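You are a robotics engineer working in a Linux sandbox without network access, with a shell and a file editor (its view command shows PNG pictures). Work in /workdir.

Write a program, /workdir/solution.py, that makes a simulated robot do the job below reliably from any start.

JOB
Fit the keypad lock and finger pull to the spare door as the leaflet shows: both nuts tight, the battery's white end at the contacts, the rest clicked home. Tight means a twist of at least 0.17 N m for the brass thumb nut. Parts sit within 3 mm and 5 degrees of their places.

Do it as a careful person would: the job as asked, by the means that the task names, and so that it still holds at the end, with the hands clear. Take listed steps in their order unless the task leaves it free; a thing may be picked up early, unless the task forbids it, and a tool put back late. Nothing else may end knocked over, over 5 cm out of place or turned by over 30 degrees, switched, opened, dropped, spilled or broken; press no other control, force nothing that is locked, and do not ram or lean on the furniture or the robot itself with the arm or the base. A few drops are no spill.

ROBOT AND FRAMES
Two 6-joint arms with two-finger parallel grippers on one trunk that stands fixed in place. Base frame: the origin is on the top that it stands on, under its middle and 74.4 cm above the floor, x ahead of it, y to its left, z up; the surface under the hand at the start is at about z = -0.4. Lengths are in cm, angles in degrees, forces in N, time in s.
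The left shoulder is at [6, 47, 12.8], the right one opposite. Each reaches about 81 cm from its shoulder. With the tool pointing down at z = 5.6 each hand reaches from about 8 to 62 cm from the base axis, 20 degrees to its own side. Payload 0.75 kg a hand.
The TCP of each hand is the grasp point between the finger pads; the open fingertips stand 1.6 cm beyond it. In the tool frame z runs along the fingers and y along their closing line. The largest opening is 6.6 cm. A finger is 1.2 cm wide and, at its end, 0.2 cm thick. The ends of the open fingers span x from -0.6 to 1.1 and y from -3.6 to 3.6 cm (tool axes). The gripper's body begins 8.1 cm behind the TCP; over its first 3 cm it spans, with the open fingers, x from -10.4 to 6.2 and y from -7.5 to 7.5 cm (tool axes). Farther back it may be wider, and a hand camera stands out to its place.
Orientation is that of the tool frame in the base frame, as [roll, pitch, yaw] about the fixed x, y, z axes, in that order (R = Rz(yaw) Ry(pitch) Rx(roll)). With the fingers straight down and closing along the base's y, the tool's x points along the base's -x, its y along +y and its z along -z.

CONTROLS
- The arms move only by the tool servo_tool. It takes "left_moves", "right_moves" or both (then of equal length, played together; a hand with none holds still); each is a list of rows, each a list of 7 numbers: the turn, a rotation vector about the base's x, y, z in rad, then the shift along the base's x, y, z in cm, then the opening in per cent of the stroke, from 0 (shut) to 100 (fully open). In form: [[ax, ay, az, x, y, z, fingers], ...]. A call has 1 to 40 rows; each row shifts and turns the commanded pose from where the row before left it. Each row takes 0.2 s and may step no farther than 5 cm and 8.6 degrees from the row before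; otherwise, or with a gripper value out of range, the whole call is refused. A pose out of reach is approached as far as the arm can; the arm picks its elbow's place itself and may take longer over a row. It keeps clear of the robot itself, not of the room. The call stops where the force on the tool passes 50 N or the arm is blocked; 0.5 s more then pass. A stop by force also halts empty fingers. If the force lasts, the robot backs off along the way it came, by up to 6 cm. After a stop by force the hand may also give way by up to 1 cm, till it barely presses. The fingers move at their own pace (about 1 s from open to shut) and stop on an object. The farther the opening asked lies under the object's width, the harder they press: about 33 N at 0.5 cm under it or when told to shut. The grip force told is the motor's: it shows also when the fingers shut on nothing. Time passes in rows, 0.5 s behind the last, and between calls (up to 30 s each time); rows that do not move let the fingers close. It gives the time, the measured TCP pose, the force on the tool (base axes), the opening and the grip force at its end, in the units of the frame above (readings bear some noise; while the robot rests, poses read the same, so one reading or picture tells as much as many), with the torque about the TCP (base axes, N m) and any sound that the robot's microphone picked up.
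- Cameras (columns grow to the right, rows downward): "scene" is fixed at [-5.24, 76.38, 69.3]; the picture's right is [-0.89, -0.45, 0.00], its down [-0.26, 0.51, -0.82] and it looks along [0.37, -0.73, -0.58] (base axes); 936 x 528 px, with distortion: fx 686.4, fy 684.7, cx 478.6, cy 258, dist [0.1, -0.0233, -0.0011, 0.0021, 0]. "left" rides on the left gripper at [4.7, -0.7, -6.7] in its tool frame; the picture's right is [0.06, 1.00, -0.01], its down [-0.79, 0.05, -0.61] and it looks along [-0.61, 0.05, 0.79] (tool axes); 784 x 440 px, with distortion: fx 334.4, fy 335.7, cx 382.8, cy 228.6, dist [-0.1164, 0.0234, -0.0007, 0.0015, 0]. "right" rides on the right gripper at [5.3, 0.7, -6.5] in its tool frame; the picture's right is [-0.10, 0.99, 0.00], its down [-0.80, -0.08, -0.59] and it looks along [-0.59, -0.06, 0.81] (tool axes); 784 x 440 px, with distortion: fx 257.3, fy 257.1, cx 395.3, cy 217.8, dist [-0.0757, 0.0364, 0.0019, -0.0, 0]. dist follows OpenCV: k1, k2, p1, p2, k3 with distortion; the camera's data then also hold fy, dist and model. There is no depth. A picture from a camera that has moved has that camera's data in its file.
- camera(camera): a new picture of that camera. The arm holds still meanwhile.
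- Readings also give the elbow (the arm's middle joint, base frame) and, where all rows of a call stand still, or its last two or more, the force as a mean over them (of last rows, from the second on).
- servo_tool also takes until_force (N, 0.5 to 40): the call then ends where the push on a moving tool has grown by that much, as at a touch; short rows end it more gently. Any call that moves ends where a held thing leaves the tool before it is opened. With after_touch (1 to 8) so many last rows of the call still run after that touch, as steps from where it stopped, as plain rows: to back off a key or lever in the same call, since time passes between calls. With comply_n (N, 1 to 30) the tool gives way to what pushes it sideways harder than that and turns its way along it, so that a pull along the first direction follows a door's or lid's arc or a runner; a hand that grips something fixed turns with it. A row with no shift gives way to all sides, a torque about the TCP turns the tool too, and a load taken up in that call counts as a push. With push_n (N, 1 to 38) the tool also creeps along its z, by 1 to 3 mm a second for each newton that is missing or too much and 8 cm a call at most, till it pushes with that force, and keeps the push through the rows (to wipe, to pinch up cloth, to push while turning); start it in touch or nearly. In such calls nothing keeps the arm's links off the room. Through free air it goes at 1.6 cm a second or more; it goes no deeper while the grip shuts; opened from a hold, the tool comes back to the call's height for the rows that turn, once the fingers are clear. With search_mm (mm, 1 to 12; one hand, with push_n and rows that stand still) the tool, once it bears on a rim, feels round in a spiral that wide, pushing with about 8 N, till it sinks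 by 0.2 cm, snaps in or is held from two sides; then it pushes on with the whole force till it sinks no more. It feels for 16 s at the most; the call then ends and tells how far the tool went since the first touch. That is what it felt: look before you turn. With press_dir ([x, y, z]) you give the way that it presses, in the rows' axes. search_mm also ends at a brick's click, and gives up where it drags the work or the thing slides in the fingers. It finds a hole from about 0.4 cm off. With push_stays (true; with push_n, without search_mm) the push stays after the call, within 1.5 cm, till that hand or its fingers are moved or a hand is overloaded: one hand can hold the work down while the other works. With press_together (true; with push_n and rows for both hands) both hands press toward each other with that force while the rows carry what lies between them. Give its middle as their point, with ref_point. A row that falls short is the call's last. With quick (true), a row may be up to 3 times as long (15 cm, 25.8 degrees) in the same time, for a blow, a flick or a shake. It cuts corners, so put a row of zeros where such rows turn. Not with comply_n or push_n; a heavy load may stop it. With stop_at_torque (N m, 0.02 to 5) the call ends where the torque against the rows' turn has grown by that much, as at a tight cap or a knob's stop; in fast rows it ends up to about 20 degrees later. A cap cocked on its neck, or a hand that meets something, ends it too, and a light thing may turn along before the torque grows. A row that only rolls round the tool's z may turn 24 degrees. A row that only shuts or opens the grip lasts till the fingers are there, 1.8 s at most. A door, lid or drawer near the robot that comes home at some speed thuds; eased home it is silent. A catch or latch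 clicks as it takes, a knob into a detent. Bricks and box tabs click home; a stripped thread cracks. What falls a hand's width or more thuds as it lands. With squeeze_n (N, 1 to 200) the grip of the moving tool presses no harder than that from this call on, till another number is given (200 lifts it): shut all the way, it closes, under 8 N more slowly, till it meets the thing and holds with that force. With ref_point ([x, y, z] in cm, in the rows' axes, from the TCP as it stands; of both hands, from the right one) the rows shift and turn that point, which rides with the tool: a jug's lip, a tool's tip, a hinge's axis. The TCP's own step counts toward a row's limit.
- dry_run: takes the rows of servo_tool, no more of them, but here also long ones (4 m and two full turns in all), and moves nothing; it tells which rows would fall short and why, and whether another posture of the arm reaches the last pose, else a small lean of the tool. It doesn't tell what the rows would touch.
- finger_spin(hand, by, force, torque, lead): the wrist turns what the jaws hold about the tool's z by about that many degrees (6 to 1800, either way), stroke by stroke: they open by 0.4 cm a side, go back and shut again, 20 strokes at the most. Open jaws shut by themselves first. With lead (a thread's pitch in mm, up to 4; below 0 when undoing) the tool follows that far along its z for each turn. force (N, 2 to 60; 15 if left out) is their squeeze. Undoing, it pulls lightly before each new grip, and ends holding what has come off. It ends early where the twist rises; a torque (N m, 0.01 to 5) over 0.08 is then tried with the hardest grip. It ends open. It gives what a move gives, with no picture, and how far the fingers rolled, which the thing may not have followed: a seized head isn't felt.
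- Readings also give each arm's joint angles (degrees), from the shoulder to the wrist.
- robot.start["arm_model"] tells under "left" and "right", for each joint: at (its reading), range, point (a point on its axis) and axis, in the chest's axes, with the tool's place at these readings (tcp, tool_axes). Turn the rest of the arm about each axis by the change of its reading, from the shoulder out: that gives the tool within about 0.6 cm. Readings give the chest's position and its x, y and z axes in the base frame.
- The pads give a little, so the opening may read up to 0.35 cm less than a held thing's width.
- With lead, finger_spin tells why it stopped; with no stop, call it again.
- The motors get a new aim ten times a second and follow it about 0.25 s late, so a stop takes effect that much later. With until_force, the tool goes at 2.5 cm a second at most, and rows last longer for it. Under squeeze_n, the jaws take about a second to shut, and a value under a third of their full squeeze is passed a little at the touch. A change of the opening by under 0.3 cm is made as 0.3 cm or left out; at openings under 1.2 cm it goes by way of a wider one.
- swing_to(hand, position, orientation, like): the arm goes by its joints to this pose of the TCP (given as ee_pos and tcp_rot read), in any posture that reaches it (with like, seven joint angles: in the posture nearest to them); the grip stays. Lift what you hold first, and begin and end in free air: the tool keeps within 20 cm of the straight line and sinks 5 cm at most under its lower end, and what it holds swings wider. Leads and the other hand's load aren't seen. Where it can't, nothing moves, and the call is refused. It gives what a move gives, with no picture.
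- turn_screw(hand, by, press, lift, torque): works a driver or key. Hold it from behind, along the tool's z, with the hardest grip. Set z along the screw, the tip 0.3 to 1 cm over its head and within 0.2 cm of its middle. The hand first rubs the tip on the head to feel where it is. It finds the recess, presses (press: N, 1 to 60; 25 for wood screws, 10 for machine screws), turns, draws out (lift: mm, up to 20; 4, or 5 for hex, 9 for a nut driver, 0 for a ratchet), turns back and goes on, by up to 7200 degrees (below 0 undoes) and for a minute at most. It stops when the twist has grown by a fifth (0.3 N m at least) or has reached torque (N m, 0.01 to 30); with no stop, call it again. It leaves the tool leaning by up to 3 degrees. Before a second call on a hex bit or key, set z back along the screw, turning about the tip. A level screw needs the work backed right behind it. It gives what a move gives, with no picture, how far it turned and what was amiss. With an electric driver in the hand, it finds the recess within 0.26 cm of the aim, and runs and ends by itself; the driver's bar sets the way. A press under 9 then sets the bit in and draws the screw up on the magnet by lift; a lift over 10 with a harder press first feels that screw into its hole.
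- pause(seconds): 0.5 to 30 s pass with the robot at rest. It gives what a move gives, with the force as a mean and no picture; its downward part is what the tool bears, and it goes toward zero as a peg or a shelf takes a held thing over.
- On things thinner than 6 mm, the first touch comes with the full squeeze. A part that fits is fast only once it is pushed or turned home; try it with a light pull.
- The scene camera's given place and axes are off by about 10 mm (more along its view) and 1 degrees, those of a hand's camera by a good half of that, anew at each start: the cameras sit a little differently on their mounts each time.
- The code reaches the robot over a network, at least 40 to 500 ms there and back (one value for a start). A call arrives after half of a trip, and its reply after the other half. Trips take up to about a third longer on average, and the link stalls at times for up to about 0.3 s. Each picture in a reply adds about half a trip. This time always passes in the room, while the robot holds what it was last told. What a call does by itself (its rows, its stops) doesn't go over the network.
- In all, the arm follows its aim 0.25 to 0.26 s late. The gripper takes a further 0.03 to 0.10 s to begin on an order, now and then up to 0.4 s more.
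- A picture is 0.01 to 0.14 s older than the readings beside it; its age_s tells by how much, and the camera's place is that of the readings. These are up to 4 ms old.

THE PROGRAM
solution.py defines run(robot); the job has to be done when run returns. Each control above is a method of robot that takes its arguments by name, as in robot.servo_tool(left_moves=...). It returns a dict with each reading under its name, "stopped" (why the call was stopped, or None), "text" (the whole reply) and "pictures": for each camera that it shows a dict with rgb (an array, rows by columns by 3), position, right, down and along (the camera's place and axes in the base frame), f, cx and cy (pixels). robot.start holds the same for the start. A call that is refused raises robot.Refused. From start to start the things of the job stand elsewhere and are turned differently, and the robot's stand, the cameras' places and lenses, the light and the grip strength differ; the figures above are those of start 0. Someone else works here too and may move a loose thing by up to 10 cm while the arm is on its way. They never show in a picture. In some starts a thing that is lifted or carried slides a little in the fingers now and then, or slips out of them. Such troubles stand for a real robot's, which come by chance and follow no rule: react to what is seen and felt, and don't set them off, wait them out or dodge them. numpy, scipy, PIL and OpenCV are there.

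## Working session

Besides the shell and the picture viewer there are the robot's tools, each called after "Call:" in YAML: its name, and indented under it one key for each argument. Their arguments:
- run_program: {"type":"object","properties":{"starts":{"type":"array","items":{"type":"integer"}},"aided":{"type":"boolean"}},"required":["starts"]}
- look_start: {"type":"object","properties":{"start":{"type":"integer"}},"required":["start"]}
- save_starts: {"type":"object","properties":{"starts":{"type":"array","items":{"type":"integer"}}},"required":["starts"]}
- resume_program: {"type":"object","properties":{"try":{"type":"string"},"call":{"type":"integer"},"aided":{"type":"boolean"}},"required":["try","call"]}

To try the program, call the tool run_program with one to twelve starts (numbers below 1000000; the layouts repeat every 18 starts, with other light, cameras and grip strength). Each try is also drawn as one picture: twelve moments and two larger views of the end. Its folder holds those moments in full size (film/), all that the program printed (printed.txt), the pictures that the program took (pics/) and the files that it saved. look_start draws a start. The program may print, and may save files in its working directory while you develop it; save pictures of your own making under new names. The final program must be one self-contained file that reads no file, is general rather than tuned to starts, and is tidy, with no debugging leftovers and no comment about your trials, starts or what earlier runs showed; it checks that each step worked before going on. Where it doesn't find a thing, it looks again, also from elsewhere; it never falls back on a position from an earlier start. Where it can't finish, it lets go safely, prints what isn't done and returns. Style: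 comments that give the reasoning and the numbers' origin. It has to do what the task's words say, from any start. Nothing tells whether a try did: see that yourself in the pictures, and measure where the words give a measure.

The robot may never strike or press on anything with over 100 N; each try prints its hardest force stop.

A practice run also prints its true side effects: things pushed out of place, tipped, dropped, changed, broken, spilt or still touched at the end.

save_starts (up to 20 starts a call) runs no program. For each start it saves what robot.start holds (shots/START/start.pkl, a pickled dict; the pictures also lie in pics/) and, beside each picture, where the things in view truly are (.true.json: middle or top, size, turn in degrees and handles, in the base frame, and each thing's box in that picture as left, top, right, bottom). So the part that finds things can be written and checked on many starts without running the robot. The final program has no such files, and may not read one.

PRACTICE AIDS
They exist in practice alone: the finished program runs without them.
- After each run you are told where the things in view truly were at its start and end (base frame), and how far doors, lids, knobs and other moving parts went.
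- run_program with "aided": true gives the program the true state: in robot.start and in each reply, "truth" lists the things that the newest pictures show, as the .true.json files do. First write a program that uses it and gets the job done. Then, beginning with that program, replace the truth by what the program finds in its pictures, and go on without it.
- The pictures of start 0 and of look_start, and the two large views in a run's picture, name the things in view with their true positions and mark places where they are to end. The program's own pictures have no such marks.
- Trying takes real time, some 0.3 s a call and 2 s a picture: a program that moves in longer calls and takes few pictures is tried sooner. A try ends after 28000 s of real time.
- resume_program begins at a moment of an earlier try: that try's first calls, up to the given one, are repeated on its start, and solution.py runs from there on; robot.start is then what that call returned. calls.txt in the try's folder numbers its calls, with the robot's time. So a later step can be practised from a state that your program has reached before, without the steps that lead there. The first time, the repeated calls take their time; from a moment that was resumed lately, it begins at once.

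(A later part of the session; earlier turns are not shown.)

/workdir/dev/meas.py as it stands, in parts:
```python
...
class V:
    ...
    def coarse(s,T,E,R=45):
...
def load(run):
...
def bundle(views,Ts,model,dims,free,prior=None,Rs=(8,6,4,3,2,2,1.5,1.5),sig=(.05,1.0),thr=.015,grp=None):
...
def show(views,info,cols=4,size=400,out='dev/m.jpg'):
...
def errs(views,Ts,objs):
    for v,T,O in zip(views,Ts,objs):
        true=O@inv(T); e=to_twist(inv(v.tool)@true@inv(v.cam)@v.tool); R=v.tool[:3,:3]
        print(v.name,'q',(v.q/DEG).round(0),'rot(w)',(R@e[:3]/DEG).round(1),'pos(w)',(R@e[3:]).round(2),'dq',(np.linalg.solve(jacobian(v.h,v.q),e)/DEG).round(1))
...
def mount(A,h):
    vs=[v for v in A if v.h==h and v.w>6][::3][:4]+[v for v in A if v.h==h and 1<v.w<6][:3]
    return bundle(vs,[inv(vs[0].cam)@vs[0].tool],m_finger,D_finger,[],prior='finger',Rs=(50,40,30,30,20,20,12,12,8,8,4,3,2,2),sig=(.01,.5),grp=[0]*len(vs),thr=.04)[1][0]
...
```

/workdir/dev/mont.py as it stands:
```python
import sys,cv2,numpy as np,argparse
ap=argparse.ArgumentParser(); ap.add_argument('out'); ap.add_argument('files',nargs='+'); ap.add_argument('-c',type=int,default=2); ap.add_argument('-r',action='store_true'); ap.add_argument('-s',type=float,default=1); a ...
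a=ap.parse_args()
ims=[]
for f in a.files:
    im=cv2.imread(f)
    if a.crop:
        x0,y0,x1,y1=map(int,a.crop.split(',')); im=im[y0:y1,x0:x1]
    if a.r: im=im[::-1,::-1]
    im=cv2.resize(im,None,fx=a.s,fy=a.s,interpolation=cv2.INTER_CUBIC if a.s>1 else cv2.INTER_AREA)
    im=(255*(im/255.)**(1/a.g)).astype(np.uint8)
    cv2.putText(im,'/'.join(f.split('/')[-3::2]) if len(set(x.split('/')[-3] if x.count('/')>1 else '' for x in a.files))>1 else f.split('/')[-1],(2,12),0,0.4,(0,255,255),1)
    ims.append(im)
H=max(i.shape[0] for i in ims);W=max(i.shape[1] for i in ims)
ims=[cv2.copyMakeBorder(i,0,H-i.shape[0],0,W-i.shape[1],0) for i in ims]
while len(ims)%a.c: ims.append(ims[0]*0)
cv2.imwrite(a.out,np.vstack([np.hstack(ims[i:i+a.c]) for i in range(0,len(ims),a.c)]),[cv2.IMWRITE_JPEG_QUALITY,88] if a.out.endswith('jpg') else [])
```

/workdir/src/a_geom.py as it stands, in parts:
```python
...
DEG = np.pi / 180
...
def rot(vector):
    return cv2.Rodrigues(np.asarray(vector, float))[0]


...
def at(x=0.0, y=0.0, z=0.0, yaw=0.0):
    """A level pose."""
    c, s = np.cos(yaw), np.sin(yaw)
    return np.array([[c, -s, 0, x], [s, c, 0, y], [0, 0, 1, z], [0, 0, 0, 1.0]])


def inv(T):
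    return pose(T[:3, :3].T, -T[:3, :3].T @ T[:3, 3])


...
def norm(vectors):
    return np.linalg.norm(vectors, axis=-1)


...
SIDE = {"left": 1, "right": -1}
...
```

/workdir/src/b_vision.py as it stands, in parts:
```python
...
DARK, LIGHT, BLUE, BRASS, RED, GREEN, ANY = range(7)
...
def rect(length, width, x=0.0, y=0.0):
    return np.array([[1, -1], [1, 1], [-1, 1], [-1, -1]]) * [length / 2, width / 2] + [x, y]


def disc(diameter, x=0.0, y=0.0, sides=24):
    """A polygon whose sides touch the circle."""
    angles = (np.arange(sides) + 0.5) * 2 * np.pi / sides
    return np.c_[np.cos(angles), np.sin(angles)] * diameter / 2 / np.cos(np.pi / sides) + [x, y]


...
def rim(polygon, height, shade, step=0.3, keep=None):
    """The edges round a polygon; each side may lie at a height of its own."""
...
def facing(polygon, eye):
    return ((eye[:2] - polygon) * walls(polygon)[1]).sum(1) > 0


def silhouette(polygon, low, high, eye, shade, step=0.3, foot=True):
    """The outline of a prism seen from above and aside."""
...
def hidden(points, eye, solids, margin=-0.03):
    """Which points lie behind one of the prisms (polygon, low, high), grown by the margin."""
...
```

```bash
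cd /workdir && cat dev/meas.py
```

```text
exec(open('/workdir/src/a_geom.py').read()); exec(open('/workdir/src/b_vision.py').read())
import pickle,glob
np.set_printoptions(precision=3,suppress=True,linewidth=190)
class V:
    def __init__(s,rgb,p,d,h,name):
        s.rgb=rgb; s.h=h; s.name=name; s.p=p
        s.tool=pose(Rotation.from_euler('xyz',d[h+'_tcp_rot'],degrees=True).as_matrix(),d[h+'_ee_pos'])
        U,_,W=np.linalg.svd(np.array([p['right'],p['down'],p['along']]).T)
        s.cam=pose(U@W,p['position']); s.q=inverse(h,s.tool); s.w=d[h+'_gripper_width']; s.d=d
        im=rgb.astype(np.float32); m=np.median(im[:200].reshape(-1,3),0); s.im=im/m
    def proj(s,P):
        x,y=P[...,0]/np.maximum(P[...,2],.1),P[...,1]/np.maximum(P[...,2],.1); k1,k2,p1,p2,k3=s.p['dist']; r=np.minimum(x*x+y*y,5); g=1+r*(k1+r*(k2+r*k3))
        return np.stack([(x*g+2*p1*x*y+p2*(r+2*x*x))*s.p['f']+s.p['cx'],(y*g+p1*(r+2*y*y)+2*p2*x*y)*s.p['fy']+s.p['cy']],-1)
    def geo(s,T,E):
        P=place(T,E[:,:3]); uv=s.proj(P); t=(s.proj(P+.01*E[:,3:6]@T[:3,:3].T)-uv)/.01; o=s.proj(P+.01*E[:,6:9]@T[:3,:3].T)-uv
        n=unit(t[:,::-1]*[1,-1]); n*=np.sign((n*o).sum(1))[:,None]
        return uv,n,t*E[:,10:11]
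    def inside(s,uv): return (uv[:,0]>4)&(uv[:,0]<779)&(uv[:,1]>4)&(uv[:,1]<435)
    def measure(s,uv,n,t,shade,R):
        d=np.arange(-R-2,R+2.01,.5)
        pts=(uv[:,None,None]+n[:,None,None]*d[None,:,None,None]+t[:,None,None]*np.linspace(-.4,.4,5)[None,None,:,None]).astype(np.float32)
        pr=cv2.remap(s.im,pts.reshape(len(uv),-1,2),None,cv2.INTER_CUBIC,borderMode=cv2.BORDER_REPLICATE).reshape(len(uv),len(d),5,3).mean(2)
        g=-gaussian_filter1d(pr,1.5,axis=1,order=1,mode='nearest')*2
        sc=np.where((shade==ANY)[:,None],norm(g)/1.7,np.einsum('ndc,nc->nd',g,SHADES[shade]))
        pk=(sc>=np.roll(sc,1,1))&(sc>=np.roll(sc,-1,1))&(abs(d)<=R)
        i=np.clip(np.argmax(pk*sc/(1+(d/R)**2),1),1,len(d)-2); k=np.arange(len(uv))
        a,b,c=sc[k,i-1],sc[k,i],sc[k,i+1]
        return d[i]+.25*(a-c)/np.minimum(a-2*b+c,-1e-9),b*pk[k,i]
    def finger_free(s,uv):
        m=np.zeros((440,784),np.uint8); M=inv(s.cam)@s.tool
        for sg in(1,-1):
            pts=np.array([[x,sg*(s.w/2+y),z] for x,y,z in [(-1.3,-.6,1.8),(1.2,-.6,1.8),(-1.3,.8,1.8),(1.2,.8,1.8),(2.4,-.6,-4),(-2.6,-.6,-4),(2.4,4,-4),(-2.6,4,-4),(-3.5,4,-8),(-3.5,-.6,-8)]])
            pts=np.array([a+(b-a)*u for a in pts for b in pts for u in(0,.25,.5)]); pc=place(M,pts); pc=pc[pc[:,2]>.5]
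            cv2.fillConvexPoly(m,cv2.convexHull(s.proj(pc).astype(np.int32)),1)
        u=np.clip(uv.astype(int),0,[783,439]); return m[u[:,1],u[:,0]]==0
    def coarse(s,T,E,R=45):
        uv,n,t=s.geo(T,E); ok=s.inside(uv)&s.finger_free(uv)&(E[:,9]!=ANY)
        b=cv2.GaussianBlur(s.im,(0,0),2.0); gx=cv2.copyMakeBorder(cv2.Sobel(b,-1,1,0)/8,R,R,R,R,0); gy=cv2.copyMakeBorder(cv2.Sobel(b,-1,0,1)/8,R,R,R,R,0)
        S=np.zeros((2*R+1,2*R+1))
        for (u,v),nn,sh in zip(uv[ok].round().astype(int),n[ok],E[ok,9].astype(int)):
            X=gx[v:v+2*R+1,u:u+2*R+1]@SHADES[sh];Y=gy[v:v+2*R+1,u:u+2*R+1]@SHADES[sh]
            S-=(X*nn[0]+Y*nn[1])/(np.hypot(X,Y)+.03)
        j,i=np.unravel_index(S.argmax(),S.shape)
        if ok.sum()<8: return T,0
        c=place(T,E[ok,:3]).mean(0); w=np.zeros(3); tg=s.proj(c)+[i-R,j-R]; c2=c.copy()
        for _ in range(8): c2[:2]+=(tg-s.proj(c2))/s.p['f']*c[2]
        return pose(rot(np.cross(unit(c),unit(c2))),[0,0,0])@T,S.max()/ok.sum()
def load(run):
    log=pickle.load(open(run+'/log.pkl','rb')); fs=sorted(glob.glob(run+'/pics/*.png'))[3:]; out=[]; last=log[0][2]; k=0
    for n,a,d,c in log:
        if 't' in d: last=d
        if n=='camera':
            h=a['camera']; f=fs[k]; k+=1; assert h in f
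            if h=='scene': continue
            v=V(cv2.imread(f)[:,:,::-1],d['pictures'][h],last,h,f.split('/')[-1][:-4]); v.cmd=pose(c[h][1],c[h][0]); v.truth={}
            for t in d.get('truth',[]): v.truth.setdefault(t['name'].split()[-1],[]).append(at(*t['centre'][:2],t['foot_top_z'][0],(t['yaw']+90)*DEG))
            out.append(v)
    return out
def bundle(views,Ts,model,dims,free,prior=None,Rs=(8,6,4,3,2,2,1.5,1.5),sig=(.05,1.0),thr=.015,grp=None):
    grp=list(range(len(views))) if grp is None else grp
    dims=dict(dims); T0=[T.copy() for T in Ts]; Ts=list(Ts); nf=len(free); d0=dict(dims)
    for R in Rs:
        N=nf+6*len(Ts); H=np.zeros((N,N)); b=np.zeros(N); info=[]
        for k,v in zip(grp,views):
            T=Ts[k]; eye=inv(T)[:3,3]; E=model(dims,eye,v); uv,n,t=v.geo(T,E)
            ok=v.inside(uv)&(v.finger_free(uv)|(prior=='finger'))
            r,st=v.measure(uv,n,t,E[:,9].astype(int),R); ok&=st>thr; r=np.where(ok,r,0)
            w=ok/(1+(r/(R/4))**2)*np.minimum(1,st/(3*thr)); J=np.zeros((len(E),N))
            for j,f in enumerate(free):
                E2=model({**dims,f:dims[f]+1e-6},eye,v)
                if len(E2)==len(E): J[:,j]=((v.proj(place(T,E2[:,:3]))-uv)*n).sum(1)/1e-6
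            for j in range(6): J[:,nf+6*k+j]=((v.proj(place(T@from_twist(np.eye(6)[j]*1e-5),E[:,:3]))-uv)*n).sum(1)/1e-5
            H+=J.T@(J*w[:,None]); b+=J.T@(w*r); sl=slice(nf+6*k,nf+6*k+6); Hk=(J.T@(J*w[:,None]))[sl,sl]
            W=np.diag([1/sig[0]**2]*3+[1/sig[1]**2]*3)/grp.count(k); H[sl,sl]+=W; b[sl]+=W@to_twist(inv(T)@T0[k])
            info.append((uv,n,r,ok,Hk))
        for j,f in enumerate(free): H[j,j]+=1; b[j]+=d0[f]-dims[f]
        x=np.linalg.solve(H,b)
        for j,f in enumerate(free): dims[f]+=x[j]
        Ts=[T@from_twist(x[nf+6*k:nf+6*k+6]) for k,T in enumerate(Ts)]
    sd=np.sqrt(np.diag(np.linalg.inv(H)))
    if free: print(' '.join(f'{f}={dims[f]:.3f}({sd[j]:.3f})' for j,f in enumerate(free)))
    print('med|r|',np.array([np.median(abs(i[2][i[3]])) if i[3].any() else 9 for i in info]).round(2))
    return dims,Ts,info
def show(views,info,cols=4,size=400,out='dev/m.jpg'):
    L=[]
    for v,(uv,n,r,ok,_) in zip(views,info):
        u=uv[v.inside(uv)] if v.inside(uv).any() else np.array([[0,0],[783,439]]); c=(u.min(0)+u.max(0))/2; s=size/((u.max(0)-u.min(0)).max()+20)
        im=cv2.warpAffine(v.rgb[:,:,::-1].copy(),np.array([[s,0,size/2-s*c[0]],[0,s,size/2-s*c[1]]]),(size,size),flags=cv2.INTER_CUBIC)
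        for p,o,rr in zip(uv,ok,r): cv2.circle(im,tuple(np.clip(((p-c)*s+size/2).round(),-1e4,1e4).astype(int).tolist()),1,(0,255,0) if o and abs(rr)<.7 else (0,0,255) if o else (255,0,255),-1)
        cv2.putText(im,v.name,(2,12),0,.4,(0,255,255)); L.append(im)
    while len(L)%cols: L.append(L[0]*0)
    cv2.imwrite(out,np.vstack([np.hstack(L[i:i+cols]) for i in range(0,len(L),cols)]))
def m_plate(d,eye,v):
    fo=rect(d['fl'],d['fw'],d['fx']); fi=rect(d['il'],d['iw'],d['fx']); sp=rect(d['sw'],d['sw'],d['sx'])
    con=(rect(.3,2.1,d['fx']+d['il']/2+.1),d['t'],d['ft']+.8)
    E=np.vstack([silhouette(fo,d['t'],d['ft'],eye,DARK),floor_seen(fi,d['t'],d['ft'],eye,LIGHT),rim(disc(d['hd'],d['h1']),d['t'],DARK),rim(disc(d['hd'],d['h2']),d['t'],DARK),silhouette(sp,d['t'],d['st'],eye,BRASS),rim(rect(d['L'],d['W']),d['t'],ANY,.6),silhouette(rect(17.4,5.6),0,d['f'],eye,ANY,.6)])
    return E[~hidden(E[:,:3],eye,[con,(sp,d['t'],d['st']),(rect(d['L'],d['W']),0,d['t'])])]
D_plate=dict(fl=5.7,fw=3.5,fx=1.7,il=5.0,iw=2.8,t=.7,ft=1.3,sw=.8,sx=-3.9,st=4.4,hd=.75,h1=6.8,h2=-6.8,L=16.8,W=5.0,f=.2)
def m_cover(d,eye,v):
    return np.vstack([rim(rect(d['kl'],d['kw'],d['k0']+i*d['px'],j*d['py']),d['kz'],LIGHT,.5) for i in range(4) for j in(-1,0,1)]+[rim(disc(d['hd'],d['hx']),d['H'],DARK),silhouette(rect(d['L'],d['W']),0,d['H'],eye,DARK,.5)])
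D_cover=dict(kl=1.2,kw=1.2,k0=1.2,px=1.8,py=1.55,kz=3.1,H=3.05,hd=1.3,hx=-3.8,L=17.4,W=5.6)
def errs(views,Ts,objs):
    for v,T,O in zip(views,Ts,objs):
        true=O@inv(T); e=to_twist(inv(v.tool)@true@inv(v.cam)@v.tool); R=v.tool[:3,:3]
        print(v.name,'q',(v.q/DEG).round(0),'rot(w)',(R@e[:3]/DEG).round(1),'pos(w)',(R@e[3:]).round(2),'dq',(np.linalg.solve(jacobian(v.h,v.q),e)/DEG).round(1))
def m_finger(d,eye,v):
    o=[]
    for s in(1,-1):
        f=lambda x,y,z:[x,s*(v.w/2+y),z]
        o+=[line(f(d['xa'],d['y0'],d['za']),f(d['xb'],d['y1'],d['zb']),[0,-s,1],DARK,.12),line(f(d['xa'],d['y0'],d['za']),f(d['xc'],d['yc'],-2.5),[-1,-s,0],DARK,.2),line(f(d['xb'],d['yb'],d['zb']),f(d['xd'],d['yd'],-1.0),[1,0,0],DARK,.2)]
    return np.vstack(o)
D_finger=dict(xa=-0.002,xb=0.977,y0=-0.011,y1=-0.001,za=1.453,zb=1.466,xc=-1.458,yc=0.396,yb=0.172,xd=1.461,yd=1.271)
def mount(A,h):
    vs=[v for v in A if v.h==h and v.w>6][::3][:4]+[v for v in A if v.h==h and 1<v.w<6][:3]
    return bundle(vs,[inv(vs[0].cam)@vs[0].tool],m_finger,D_finger,[],prior='finger',Rs=(50,40,30,30,20,20,12,12,8,8,4,3,2,2),sig=(.01,.5),grp=[0]*len(vs),thr=.04)[1][0]
D_cover=dict(kl=1.425,kw=1.224,k0=1.273,px=1.862,py=1.561,kz=3.045,H=2.9,hd=1.38,hx=-3.466,L=17.4,W=5.533)
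D_plate=dict(fl=5.576,fw=3.364,fx=1.826,il=4.977,iw=2.766,t=1.0,ft=1.57,sw=.692,sx=-3.42,st=4.35,hd=.75,h1=6.62,h2=-6.62,L=16.8,W=5.04,f=.2)
def ray(v,uv):
    p=v.p; x=cv2.undistortPointsIter(np.array([[uv]],float),np.array([[p['f'],0,p['cx']],[0,p['fy'],p['cy']],[0,0,1]]),p['dist'],None,None,(3,40,1e-6))[0,0]; return unit(np.r_[x,1])
def tri(obs):
    H=0;b=0
    for v,uv in obs:
        d=v.C[:3,:3]@ray(v,uv); P=np.eye(3)-np.outer(d,d); H=H+P; b=b+P@v.C[:3,3]
    return np.linalg.solve(H,b)
def onz(v,uv,z):
    d=v.C[:3,:3]@ray(v,uv); return v.C[:3,3]+d*(z-v.C[2,3])/d[2]
def m_door(d,eye,v):
    sl=rect(d['sl'],d['sw']); o=np.array([[d['x1'],d['y0']],[d['x1'],d['y1']],[d['x0'],d['y1']],[d['x0'],d['y0']]])
    cl=[(rect(d['cl'],d['cw'],x,d['cy']),0,d['ct']) for x in(d['c0'],d['c1'])]; bl=[(rect(d['cl'],2.9,x,d['cy']+.45),-1.6,0) for x in(d['c0'],d['c1'])]
    E=np.vstack([rim(sl,0,DARK,.4),rim(rect(d['ll'],d['lw'],d['lx'],d['ly']),0,LIGHT,.5),rim(o,0,ANY,1.2)]+[rim(c[0],d['ct'],DARK,.5,~facing(c[0],eye)) for c in cl])
    if norm(eye)<24: E=np.vstack([E]+[silhouette(disc(d['td'],x,d['ty'],12),0,d['th'],eye,ANY) for x in(d['t0'],d['t1'])])
    f=floor_seen(sl,-d['T'],0,eye,DARK); E=np.vstack([E,f[f[:,2]<-.1],rim(o,-d['T'],ANY,1.5,facing(o*1.3,eye))])
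    return E[~hidden(E[:,:3],eye,cl+bl)]
D_door=dict(sl=9.2,sw=2.2,x0=-18,x1=18,y0=-23.7,y1=13.4,cl=2.4,cw=3.8,c0=-13,c1=13,cy=14.5,ct=.4,ll=5.2,lw=7.5,lx=10,ly=-11.5,td=.6,t0=-6.6,t1=6.6,ty=7.4,th=2.0,T=1.6)
D_door=dict(sl=9.36,sw=2.35,x0=-18,x1=18,y0=-23.55,y1=13.5,cl=2.4,cw=3.8,c0=-13,c1=13,cy=14.6,ct=.38,ll=5.24,lw=7.46,lx=10,ly=-11.52,td=.6,t0=-6.63,t1=6.63,ty=7.4,th=2.0,T=1.79)
```

View /workdir/start0/pics/000_scene.png

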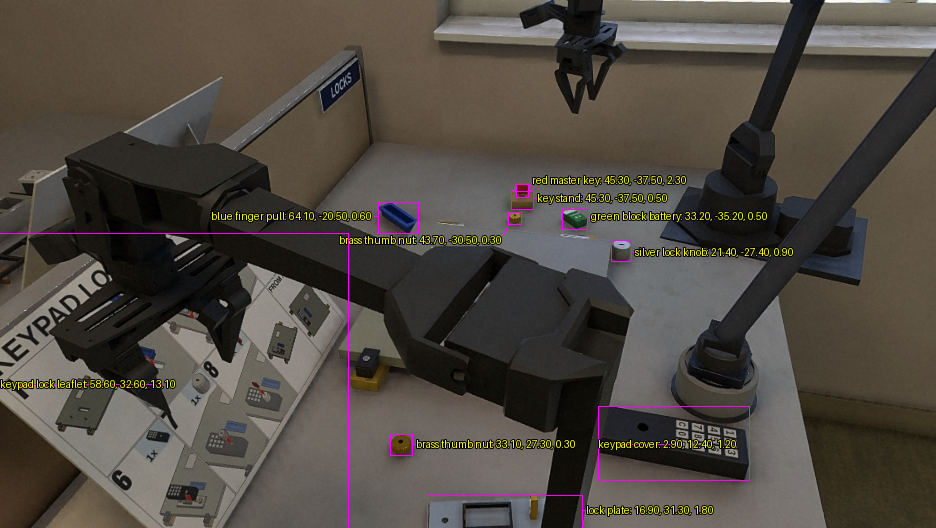

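```bash
cd /workdir && ls runs/005_start4 runs/005_start4/pics | head -80; python -c "
import json
d=json.load(open('shots/0/pics/000_scene.true.json'))
print(json.dumps(d)[:5000])"; ls shots/0 shots/0/pics
```

```text
runs/005_start4:
calls.txt
film
film.png
log.pkl
pics
printed.txt
solution.py

runs/005_start4/pics:
000_left.json
000_left.png
000_right.json
000_right.png
000_scene.json
000_scene.png
005_left.json
005_left.png
007_left.json
007_left.png
010_left.json
010_left.png
012_left.json
012_left.png
014_left.json
014_left.png
017_left.json
017_left.png
019_left.json
019_left.png
022_left.json
022_left.png
028_left.json
028_left.png
030_left.json
030_left.png
033_left.json
033_left.png
035_left.json
035_left.png
038_left.json
038_left.png
040_left.json
040_left.png
044_left.json
044_left.png
047_left.json
047_left.png
049_left.json
049_left.png
052_left.json
052_left.png
054_left.json
054_left.png
058_left.json
058_left.png
060_left.json
060_left.png
063_left.json
063_left.png
065_left.json
065_left.png
068_left.json
068_left.png
070_left.json
070_left.png
073_left.json
073_left.png
075_left.json
075_left.png
080_right.json
080_right.png
083_right.json
083_right.png
085_right.json
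085_right.png
088_right.json
088_right.png
091_right.json
091_right.png
{"time_s": 0.0, "things": [{"name": "lock plate", "centre": [16.9, 31.3, 1.8], "size": [5.6, 17.4, 4.4], "yaw": -61.0, "tilt": 0, "foot_top_z": [-0.4, 4.0], "box": [427, 495, 582, 530]}, {"name": "blue finger pull", "centre": [64.1, -20.5, 0.6], "size": [3.2, 10.2, 2.0], "yaw": -114.0, "tilt": 0, "foot_top_z": [-0.4, 1.6], "box": [378, 202, 418, 233]}, {"name": "brass thumb nut", "centre": [43.7, -30.5, 0.3], "size": [2.5, 2.5, 1.4], "yaw": -1.0, "tilt": 0, "foot_top_z": [-0.4, 1.0], "box": [508, 212, 521, 224]}, {"name": "brass thumb nut", "centre": [33.1, 27.3, 0.3], "size": [2.5, 2.5, 1.4], "yaw": -107.0, "tilt": 0, "foot_top_z": [-0.4, 1.0], "box": [390, 434, 412, 455]}, {"name": "green block battery", "centre": [33.2, -35.2, 0.5], "size": [2.6, 4.8, 1.8], "yaw": -122.0, "tilt": 0, "foot_top_z": [-0.4, 1.4], "box": [562, 209, 587, 229]}, {"name": "keypad cover", "centre": [2.9, 12.4, 1.2], "size": [5.6, 17.4, 3.1], "yaw": 103.0, "tilt": 0, "foot_top_z": [-0.4, 2.7], "box": [598, 406, 749, 480]}, {"name": "silver lock knob", "centre": [21.4, -27.4, 0.9], "size": [3.2, 3.2, 2.5], "yaw": -69.0, "tilt": 0, "foot_top_z": [-0.4, 2.1], "box": [611, 240, 631, 261]}, {"name": "red master key", "centre": [45.3, -37.5, 2.3], "size": [0.6, 2.4, 3.9], "yaw": -71.0, "tilt": 0, "foot_top_z": [0.3, 4.2], "box": [516, 184, 528, 197]}, {"name": "keypad lock leaflet", "centre": [58.6, 32.6, 13.1], "size": [42.7, 19.6, 27.0], "yaw": -75.0, "tilt": 0, "foot_top_z": [-0.4, 26.6], "box": [-23, 233, 348, 539]}, {"name": "key stand", "centre": [45.3, -37.5, 0.5], "size": [4.4, 4.4, 1.8], "yaw": -67.0, "tilt": 0, "foot_top_z": [-0.4, 1.4], "box": [511, 191, 533, 209]}]}
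shots/0:
pics
start.pkl

shots/0/pics:
000_left.json
000_left.png
000_left.true.json
000_right.json
000_right.png
000_right.true.json
000_scene.json
000_scene.png
000_scene.true.json
```

```bash
cd /workdir && F=($(ls runs/005_start4/pics/*.png | tail -n +4)); echo ${#F[@]}; python dev/mont.py dev/m.jpg ${F[@]:27:15} -c 3 -r -s 0.8
```

```text
48
```

View /workdir/dev/m.jpg

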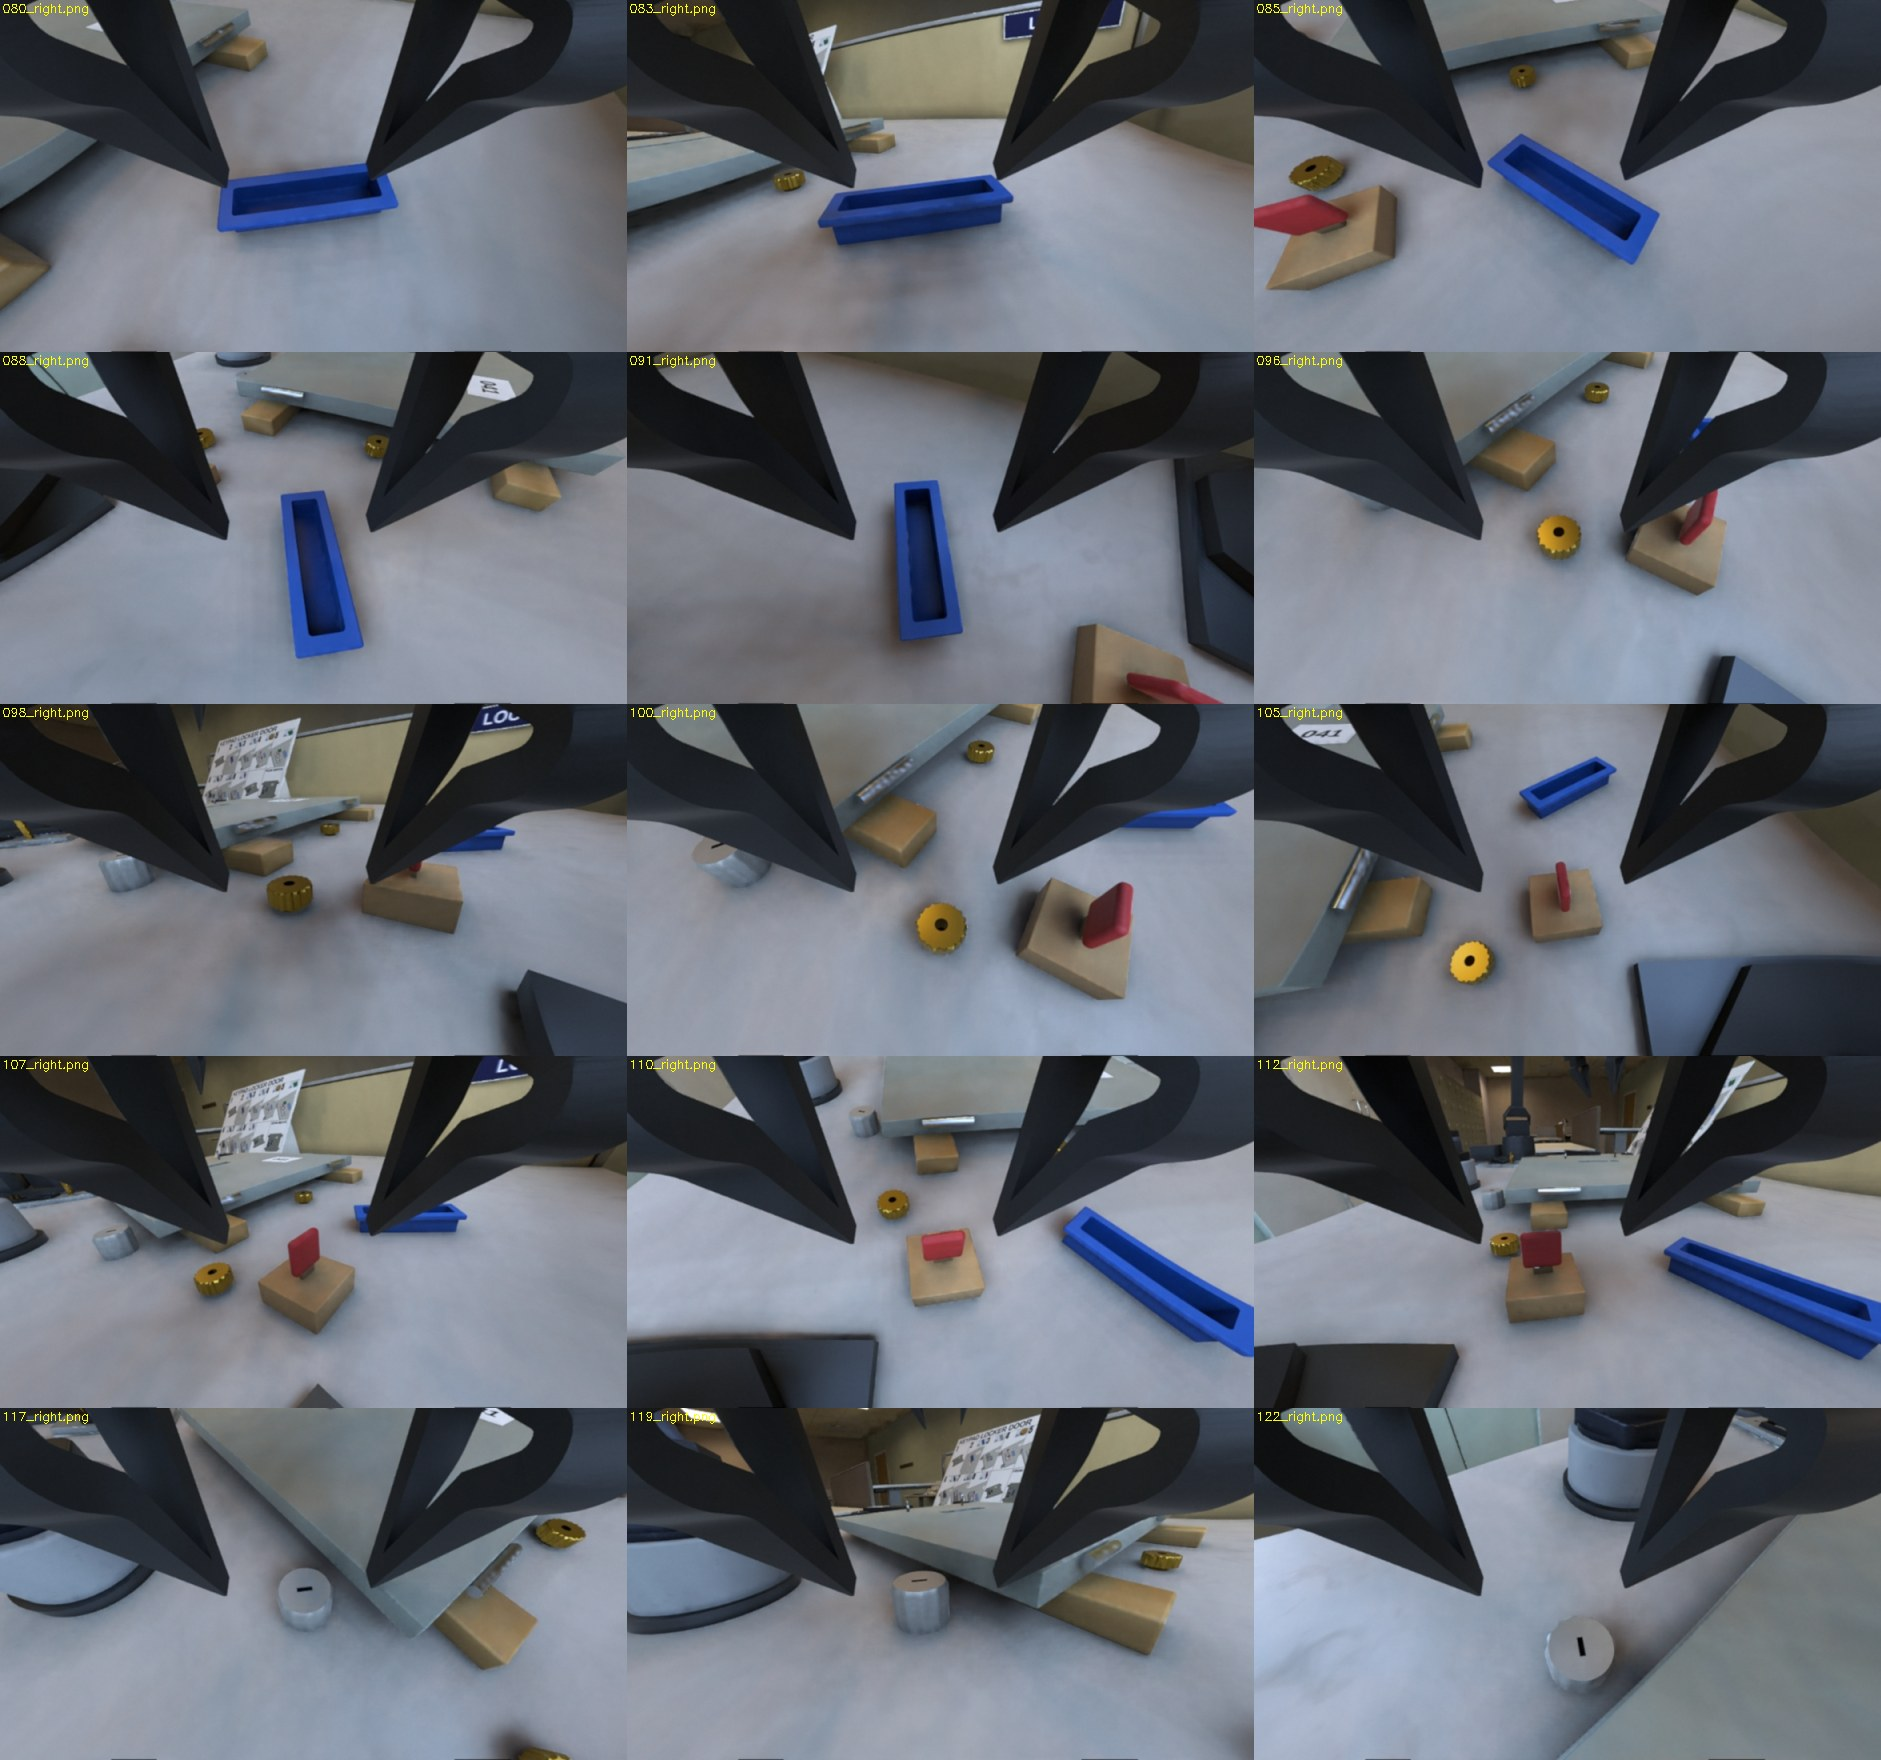

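```bash
cd /workdir && cat dev/t4.py; echo ------; cat dev/t6.py; echo -----; cat dev/t9.py
```

```text
exec(open('dev/meas.py').read())
import json,io,contextlib
L=[]
for s in range(18):
    d=pickle.load(open(f'shots/{s}/start.pkl','rb')); tr=json.load(open(f'shots/{s}/pics/000_scene.true.json'))['things']; z=tr[0]['foot_top_z'][0]+3.9
    g=np.mgrid[65:5:-.2,32:-36:-.2]; pts=np.stack([g[0],g[1],g[0]*0+z],-1); out=np.zeros(g[0].shape+(3,),np.uint8)
    for h in('right','left'):
        v=V(d['pictures'][h]['rgb'],d['pictures'][h],d,h,'')
        with contextlib.redirect_stdout(io.StringIO()): v.cam=v.tool@inv(mount([v],h))
        uv=v.proj(place(inv(v.cam),pts)).astype(np.float32); im=cv2.remap(v.rgb[:,:,::-1].copy(),uv,None,1); u=uv.reshape(-1,2); ok=(v.inside(u)&v.finger_free(u)).reshape(g[0].shape); out[ok]=im[ok]
    px=lambda x,y:(int((32-y)*5),int((65-x)*5))
    for sg in(1,-1): cv2.circle(out,px(6,47*sg),58*5,(0,255,0),1)
    for x in range(10,61,10):
        for y in range(-30,31,10): cv2.circle(out,px(x,y),2 if y==0 else 1,(0,0,255),-1)
    cv2.putText(out,str(s),(2,14),0,.5,(0,255,255)); L.append(out)
cv2.imwrite('dev/m.jpg',np.vstack([np.hstack(L[i:i+6]) for i in(0,6,12)]))
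------
exec(open('dev/meas.py').read())
import sys,io,contextlib
G={'009_start15':(37.5,0,0),'009_start1':(36,-1.5,-1),'009_start19':(36,-1.5,-1)}
out={}
for run,(x,y,a) in G.items():
    A=load('runs/'+run); res=[]
    with contextlib.redirect_stdout(io.StringIO()):
        M={h:mount(A,h) for h in SIDE}
        X=np.zeros(16)
        from scipy.optimize import least_squares
        O=lambda X:at(x+X[12],y+X[13],-.7+4+X[14],(a+X[15])*DEG)
        pred=lambda v,X:M[v.h]@inv(forward(v.h,v.q+(X[:6] if v.h=='left' else X[6:12])*DEG)[0])@O(X)
        for it in(0,1):
            res=[]
            for v in A[::3] if it==0 else A:
                c=[]
                for dy in(-6,-3,0,3,6) if it==0 else (0,):
                    T=pred(v,X)@at(yaw=dy*DEG); c.append(v.coarse(T,m_door(D_door,inv(T)[:3,3],v),35 if it==0 else 10))
                d,Ts,info=bundle([v],[max(c,key=lambda a:a[1])[0]],m_door,D_door,[],Rs=(8,8,6,4,3,2,2,1.5),thr=.008)
                uv,n,r,ok,H=info[0]
                res.append(dict(h=v.h,q=v.q,T=Ts[0],H=H,n=(ok&(abs(r)<.5)).sum(),good=(abs(r[ok])<.5).mean(),M=M[v.h],cmd=v.cmd,name=v.name,v=v))
            X=least_squares(lambda X:np.r_[np.concatenate([to_twist(inv(pred(o['v'],X))@o['T'])*[30,30,30,1,1,1] for o in res if o['good']>.7 and o['n']>60]),X*.02],X,loss='soft_l1',f_scale=.2).x
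    for o in res: o.pop('v')
    print(run,X.round(2),np.array([o['good'] for o in res]).round(1)); out[run]=(res,O(X))
pickle.dump(out,open('dev/cal.pkl','wb'))
-----
exec(open('dev/t8.py').read().split('for run,(res')[0])
def links(h,q):
    s=SIDE[h]; return [pose(rot([0,0,-s*q[0]]),[0,0,0]),pose(rot([0,q[1],0]),[0,0,0]),pose(rot([0,q[2]-np.pi/2,0]),UPPER_ARM),pose(rot([-s*q[3],0,0]),[30,0,0]),pose(rot([0,q[4],0]),[0,0,0]),pose(rot([-s*q[5],0,0]),[0,0,0])@pose(FLANGE_TO_TOOL,[HAND,0,0])]
U=np.array([DEG]*3+[1]*3)
for run,(res,O) in C.items():
    res=[o for o in res if o['good']>.72 and o['n']>100]
    for o in res:
        o['g']=grav(o['h'],o['q']); o['L']=np.linalg.cholesky(np.linalg.inv(np.linalg.inv(o['H'])*1+np.diag([.0007**2]*3+[.02**2]*3))).T
    for mode in('geo','geo+grav','geo+grav+ecc','ecc','ecc+grav','ecc+ecc2+grav'):
        sg=np.zeros((12,6))+1e-4; sg[6]=[.3,.3,.1,.2,.05,.2]
        if 'geo' in mode: sg[:6]=[.5]*3+[.2]*3
        for i,j in((1,2),(2,1),(3,1),(4,0),(5,1),(5,0)): sg[i,j]=3
        if 'grav' in mode: sg[7]=1
        if 'ecc' in mode: sg[8:10]=.7
        if 'ecc2' in mode: sg[10:12]=.3
        sg=np.r_[5,5,.05,5,sg.ravel(),sg.ravel()]; X=np.zeros(148); X[2]=z0=3.3-O[2,3]; X0=X.copy()
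        for it in range(8):
            Js=[];rs=[]
            for o in res:
                k=4+72*(o['h']=='right'); p=X[k:k+72].reshape(12,6); B=[o['g'],np.sin(o['q']),np.cos(o['q']),np.sin(2*o['q']),np.cos(2*o['q'])]
                q=o['q']+sum(a*b for a,b in zip(p[7:],B))*DEG; W=O@at(*X[:3],X[3]*DEG)
                F=[at(*SHOULDER[o['h']])@from_twist(p[0]*U)]
                for l,t in zip(links(o['h'],q),p[1:7]): F.append(F[-1]@l@from_twist(t*U))
                TO=inv(F[-1])@W; T=o['M']@TO; A=adjoint(inv(TO)); J=np.zeros((6,148)); J[[3,4,5,2],[0,1,2,3]]=[1,1,1,DEG]
                Jq=-A@jacobian(o['h'],q)*DEG
                for j in range(12): J[:,k+6*j:k+6*j+6]=-adjoint(inv(W)@F[j])*U if j<7 else Jq*B[j-7]
                e=to_twist(inv(o['T'])@T); o['r']=np.linalg.solve(A,e); Js.append(o['L']@J); rs.append(o['L']@e)
            rs=np.array(rs); w=np.repeat(1/(1+(rs**2).mean(1)/(4 if it>1 else 1e4)),6); J=np.vstack(Js)
            X-=np.linalg.solve(J.T@(J*w[:,None])+np.diag(1/sg**2),J.T@(w*rs.ravel())+(X-X0)/sg**2)
        R=np.median(abs(np.array([o['r'] for o in res])),0)*1.48
        print(run,mode,'mad',np.median(abs(rs)).round(2),(R[:3]/DEG).round(2),R[3:].round(2))
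        if mode in('ecc+grav',) and '19' not in run: print(X[4:].reshape(2,12,6).transpose(1,0,2).reshape(12,12)[6:10].round(2))
```

```bash
cd /workdir && cat > dev/t10.py <<'E'
exec(open('dev/meas.py').read())
import sys,io,contextlib
A=load('runs/005_start4')
with contextlib.redirect_stdout(io.StringIO()): M={h:mount(A,h) for h in SIDE}
for v in A: v.cam=v.tool@inv(M[v.h])
def m_pull(d,eye,v):
    fl=rect(d['L'],d['W']); b=rect(d['bl'],d['bw'])
    E=np.vstack([silhouette(fl,d['f'],2.0,eye,BLUE),silhouette(b,d['z0'],d['f'],eye,BLUE),rim(rect(d['il'],d['iw']),2.0,DARK)])
    return E[~hidden(E[:,:3],eye,[(fl,d['f'],2.0)])]
D_pull=dict(L=10.2,W=3.2,bl=9.2,bw=2.2,f=1.75,il=8.6,iw=1.7,z0=0)
def m_nut(d,eye,v): return np.vstack([silhouette(disc(d['d']),0,d['h'],eye,BRASS),rim(disc(d['hd']),d['h'],DARK)])
D_nut=dict(d=2.45,h=1.4,hd=.6)
def m_knob(d,eye,v): return np.vstack([silhouette(disc(d['d']),0,d['h'],eye,ANY),rim(disc(d['td']),d['h'],ANY,keep=facing(disc(3),eye)),rim(rect(d['kl'],d['kw']),d['h'],DARK,.08)])
D_knob=dict(d=3.1,td=3.0,h=2.5,kl=.9,kw=.25)
def m_key(d,eye,v):
    bow=(rect(d['L'],d['W']),d['z0'],d['z1']); st=rect(4.4,4.4)@rot([0,0,d['a']])[:2,:2].T
    E=np.vstack([silhouette(*bow,eye,RED),silhouette(st,0,1.8,eye,BRASS)]); return E[~hidden(E[:,:3],eye,[bow])]
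D_key=dict(L=2.4,W=.6,z0=2.6,z1=4.6,a=0)
VV=[];II=[]
for name,m,D,idx,free in(('pull',m_pull,D_pull,range(27,32),'W bl bw f il iw z0'),('nut',m_nut,D_nut,range(32,35),'h hd'),('key',m_key,D_key,range(35,39),'L W z0 z1 a'),('knob',m_knob,D_knob,range(39,42),'td h kl kw')):
    vs=[A[i] for i in idx]; Ts=[]; Os=[]
    for v in vs:
        O=min(v.truth[name],key=lambda O:norm(O[:2,3]-v.tool[:2,3]))
        if name=='key': O=O@at(z=-.7)
        Os.append(O); c=[]
        for a in((0,) if name!='knob' else (0,90)):
            T=inv(v.cam)@O@at(yaw=a*DEG); c.append(v.coarse(T,m(D,inv(T)[:3,3],v),45)+(a,))
        b=max(c,key=lambda x:x[1]); Ts.append(b[0]); print(name,b[1:],end=' ')
    print()
    d,Ts,info=bundle(vs,Ts,m,D,[],Rs=(8,6,4,4))
    d,Ts,info=bundle(vs,Ts,m,D,free.split(),Rs=(4,3,3,2,2,2)); errs(vs,Ts,Os); VV+=vs; II+=info
show(VV,II,5,300)
E
python dev/t10.py
```

```text
pull (np.float64(0.5434783226313932), 0) pull (np.float64(0.4799998668936357), 0) pull (np.float64(0.5902144076754858), 0) pull (np.float64(0.6097060087683366), 0) pull (np.float64(0.6839874697147065), 0) 
med|r| [0.6  0.88 0.55 0.36 0.37]
W=3.153(0.015) bl=9.456(0.058) bw=2.121(0.053) f=1.573(0.015) il=8.657(0.020) iw=1.795(0.011) z0=-0.031(0.030)
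med|r| [0.17 0.16 0.28 0.16 0.12]
080_right q [ 26.   2. 124.   1.  54. -12.] rot(w) [ 3.7 -1.  -2.6] pos(w) [-0.27  0.12  0.16] dq [-1.5 -2.   2.2  3.6 -2.7 -1. ]
083_right q [ 18. -14. 153.  62.  15. -78.] rot(w) [ 2.8 -0.5 -3.3] pos(w) [ 0.25 -0.69  0.32] dq [-2.7 -0.9  1.2 10.3  0.6 -8.5]
085_right q [ 26.   2. 124.   2.  55. -57.] rot(w) [ 4.3  0.7 -1.9] pos(w) [-0.16  0.13  0.07] dq [-2.3 -0.9  1.1  5.  -1.3 -3.4]
088_right q [  27.    2.  123.    1.   58. -101.] rot(w) [ 4.3  0.7 -2.1] pos(w) [-0.29  0.11  0.04] dq [-2.2 -1.2  1.4  4.8 -1.5 -2.9]
091_right q [ 27.   1. 124.  -1.  55.  79.] rot(w) [ 2.3  0.1 -2.2] pos(w) [-0.2   0.08  0.08] dq [-1.1 -0.9  0.9  2.6 -1.  -0.4]
nut (np.float64(0.6863680300658357), 0) nut (np.float64(0.505457015282998), 0) nut (np.float64(0.6706284848037425), 0) 
med|r| [0.56 0.33 0.65]
h=1.153(0.040) hd=0.663(0.014)
med|r| [0.18 0.29 0.24]
096_right q [ 61. -11. 141.   1.  48.  15.] rot(w) [3.5 0.1 1.6] pos(w) [-0.72 -0.27  0.3 ] dq [-0.3 -3.4  2.8  2.5 -2.3 -3.6]
098_right q [ 80. -27. 166. -61.  21.  89.] rot(w) [ 2.7 -1.3 -1.7] pos(w) [-0.24 -0.82 -0.48] dq [  3.1  -0.8   3.5 -14.3   0.6  18.7]
100_right q [ 60.  -5. 136.   1.  49.  13.] rot(w) [3.4 0.4 1.9] pos(w) [-0.72  0.    0.37] dq [-0.2 -2.8  2.3  2.8 -2.1 -4. ]
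key (np.float64(0.5614273963152064), 0) key (np.float64(0.4898762300514159), 0) key (np.float64(0.5791266174795157), 0) key (np.float64(0.5354524499023143), 0) 
med|r| [0.34 0.22 0.18 0.38]
L=2.325(0.019) W=0.480(0.021) z0=2.431(0.025) z1=4.554(0.025) a=-0.005(0.010)
med|r| [0.23 0.13 0.15 0.12]
105_right q [ 46. -19. 143.   1.  56.  39.] rot(w) [ 2.2  1.  -2.9] pos(w) [-0.45  0.21  0.15] dq [-0.8 -1.2  0.7  2.7 -0.4  0.6]
107_right q [ 35. -44. 164.  18.  32. -30.] rot(w) [ 3.3  0.5 -3.2] pos(w) [-0.13 -0.01  0.45] dq [-1.9 -2.7  0.9  3.6  0.5 -0.5]
110_right q [ 44. -18. 142.   2.  57. -53.] rot(w) [ 2.6  2.1 -3. ] pos(w) [-0.35  0.24  0.23] dq [-2.1 -0.7  0.2  4.   0.3 -1.3]
112_right q [   8.  -22.  153.   38.   56. -113.] rot(w) [ 3.6 -0.  -3.6] pos(w) [0.51 0.08 0.59] dq [-3.6 -0.6  0.5  4.1  1.1 -2.6]
knob (np.float64(0.7274379442204175), 0) knob (np.float64(0.4911237397903984), 0) knob (np.float64(0.8119300617495916), 0) 
med|r| [0.46 0.32 0.41]
td=3.039(0.034) h=2.433(0.042) kl=0.855(0.023) kw=0.251(0.013)
med|r| [0.27 0.3  0.24]
117_right q [ 79.   7. 117.   1.  55.  12.] rot(w) [ 6.2  1.4 -2.2] pos(w) [-0.52 -0.36  0.06] dq [-0.7 -4.1  5.6  3.2 -7.4 -0.5]
119_right q [ 87.  -7. 147. -61.  12.  77.] rot(w) [ 2.8  1.3 -1.7] pos(w) [ 0.46 -0.22 -0.37] dq [ -1.5   0.2   2.2 -17.6  -3.3  19.1]
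122_right q [ 84.  10. 115.   1.  58. -74.] rot(w) [ 3.8  0.4 -1.4] pos(w) [-0.59 -0.38  0.39] dq [ 0.4 -3.2  3.7  1.1 -4.2  1.1]
```

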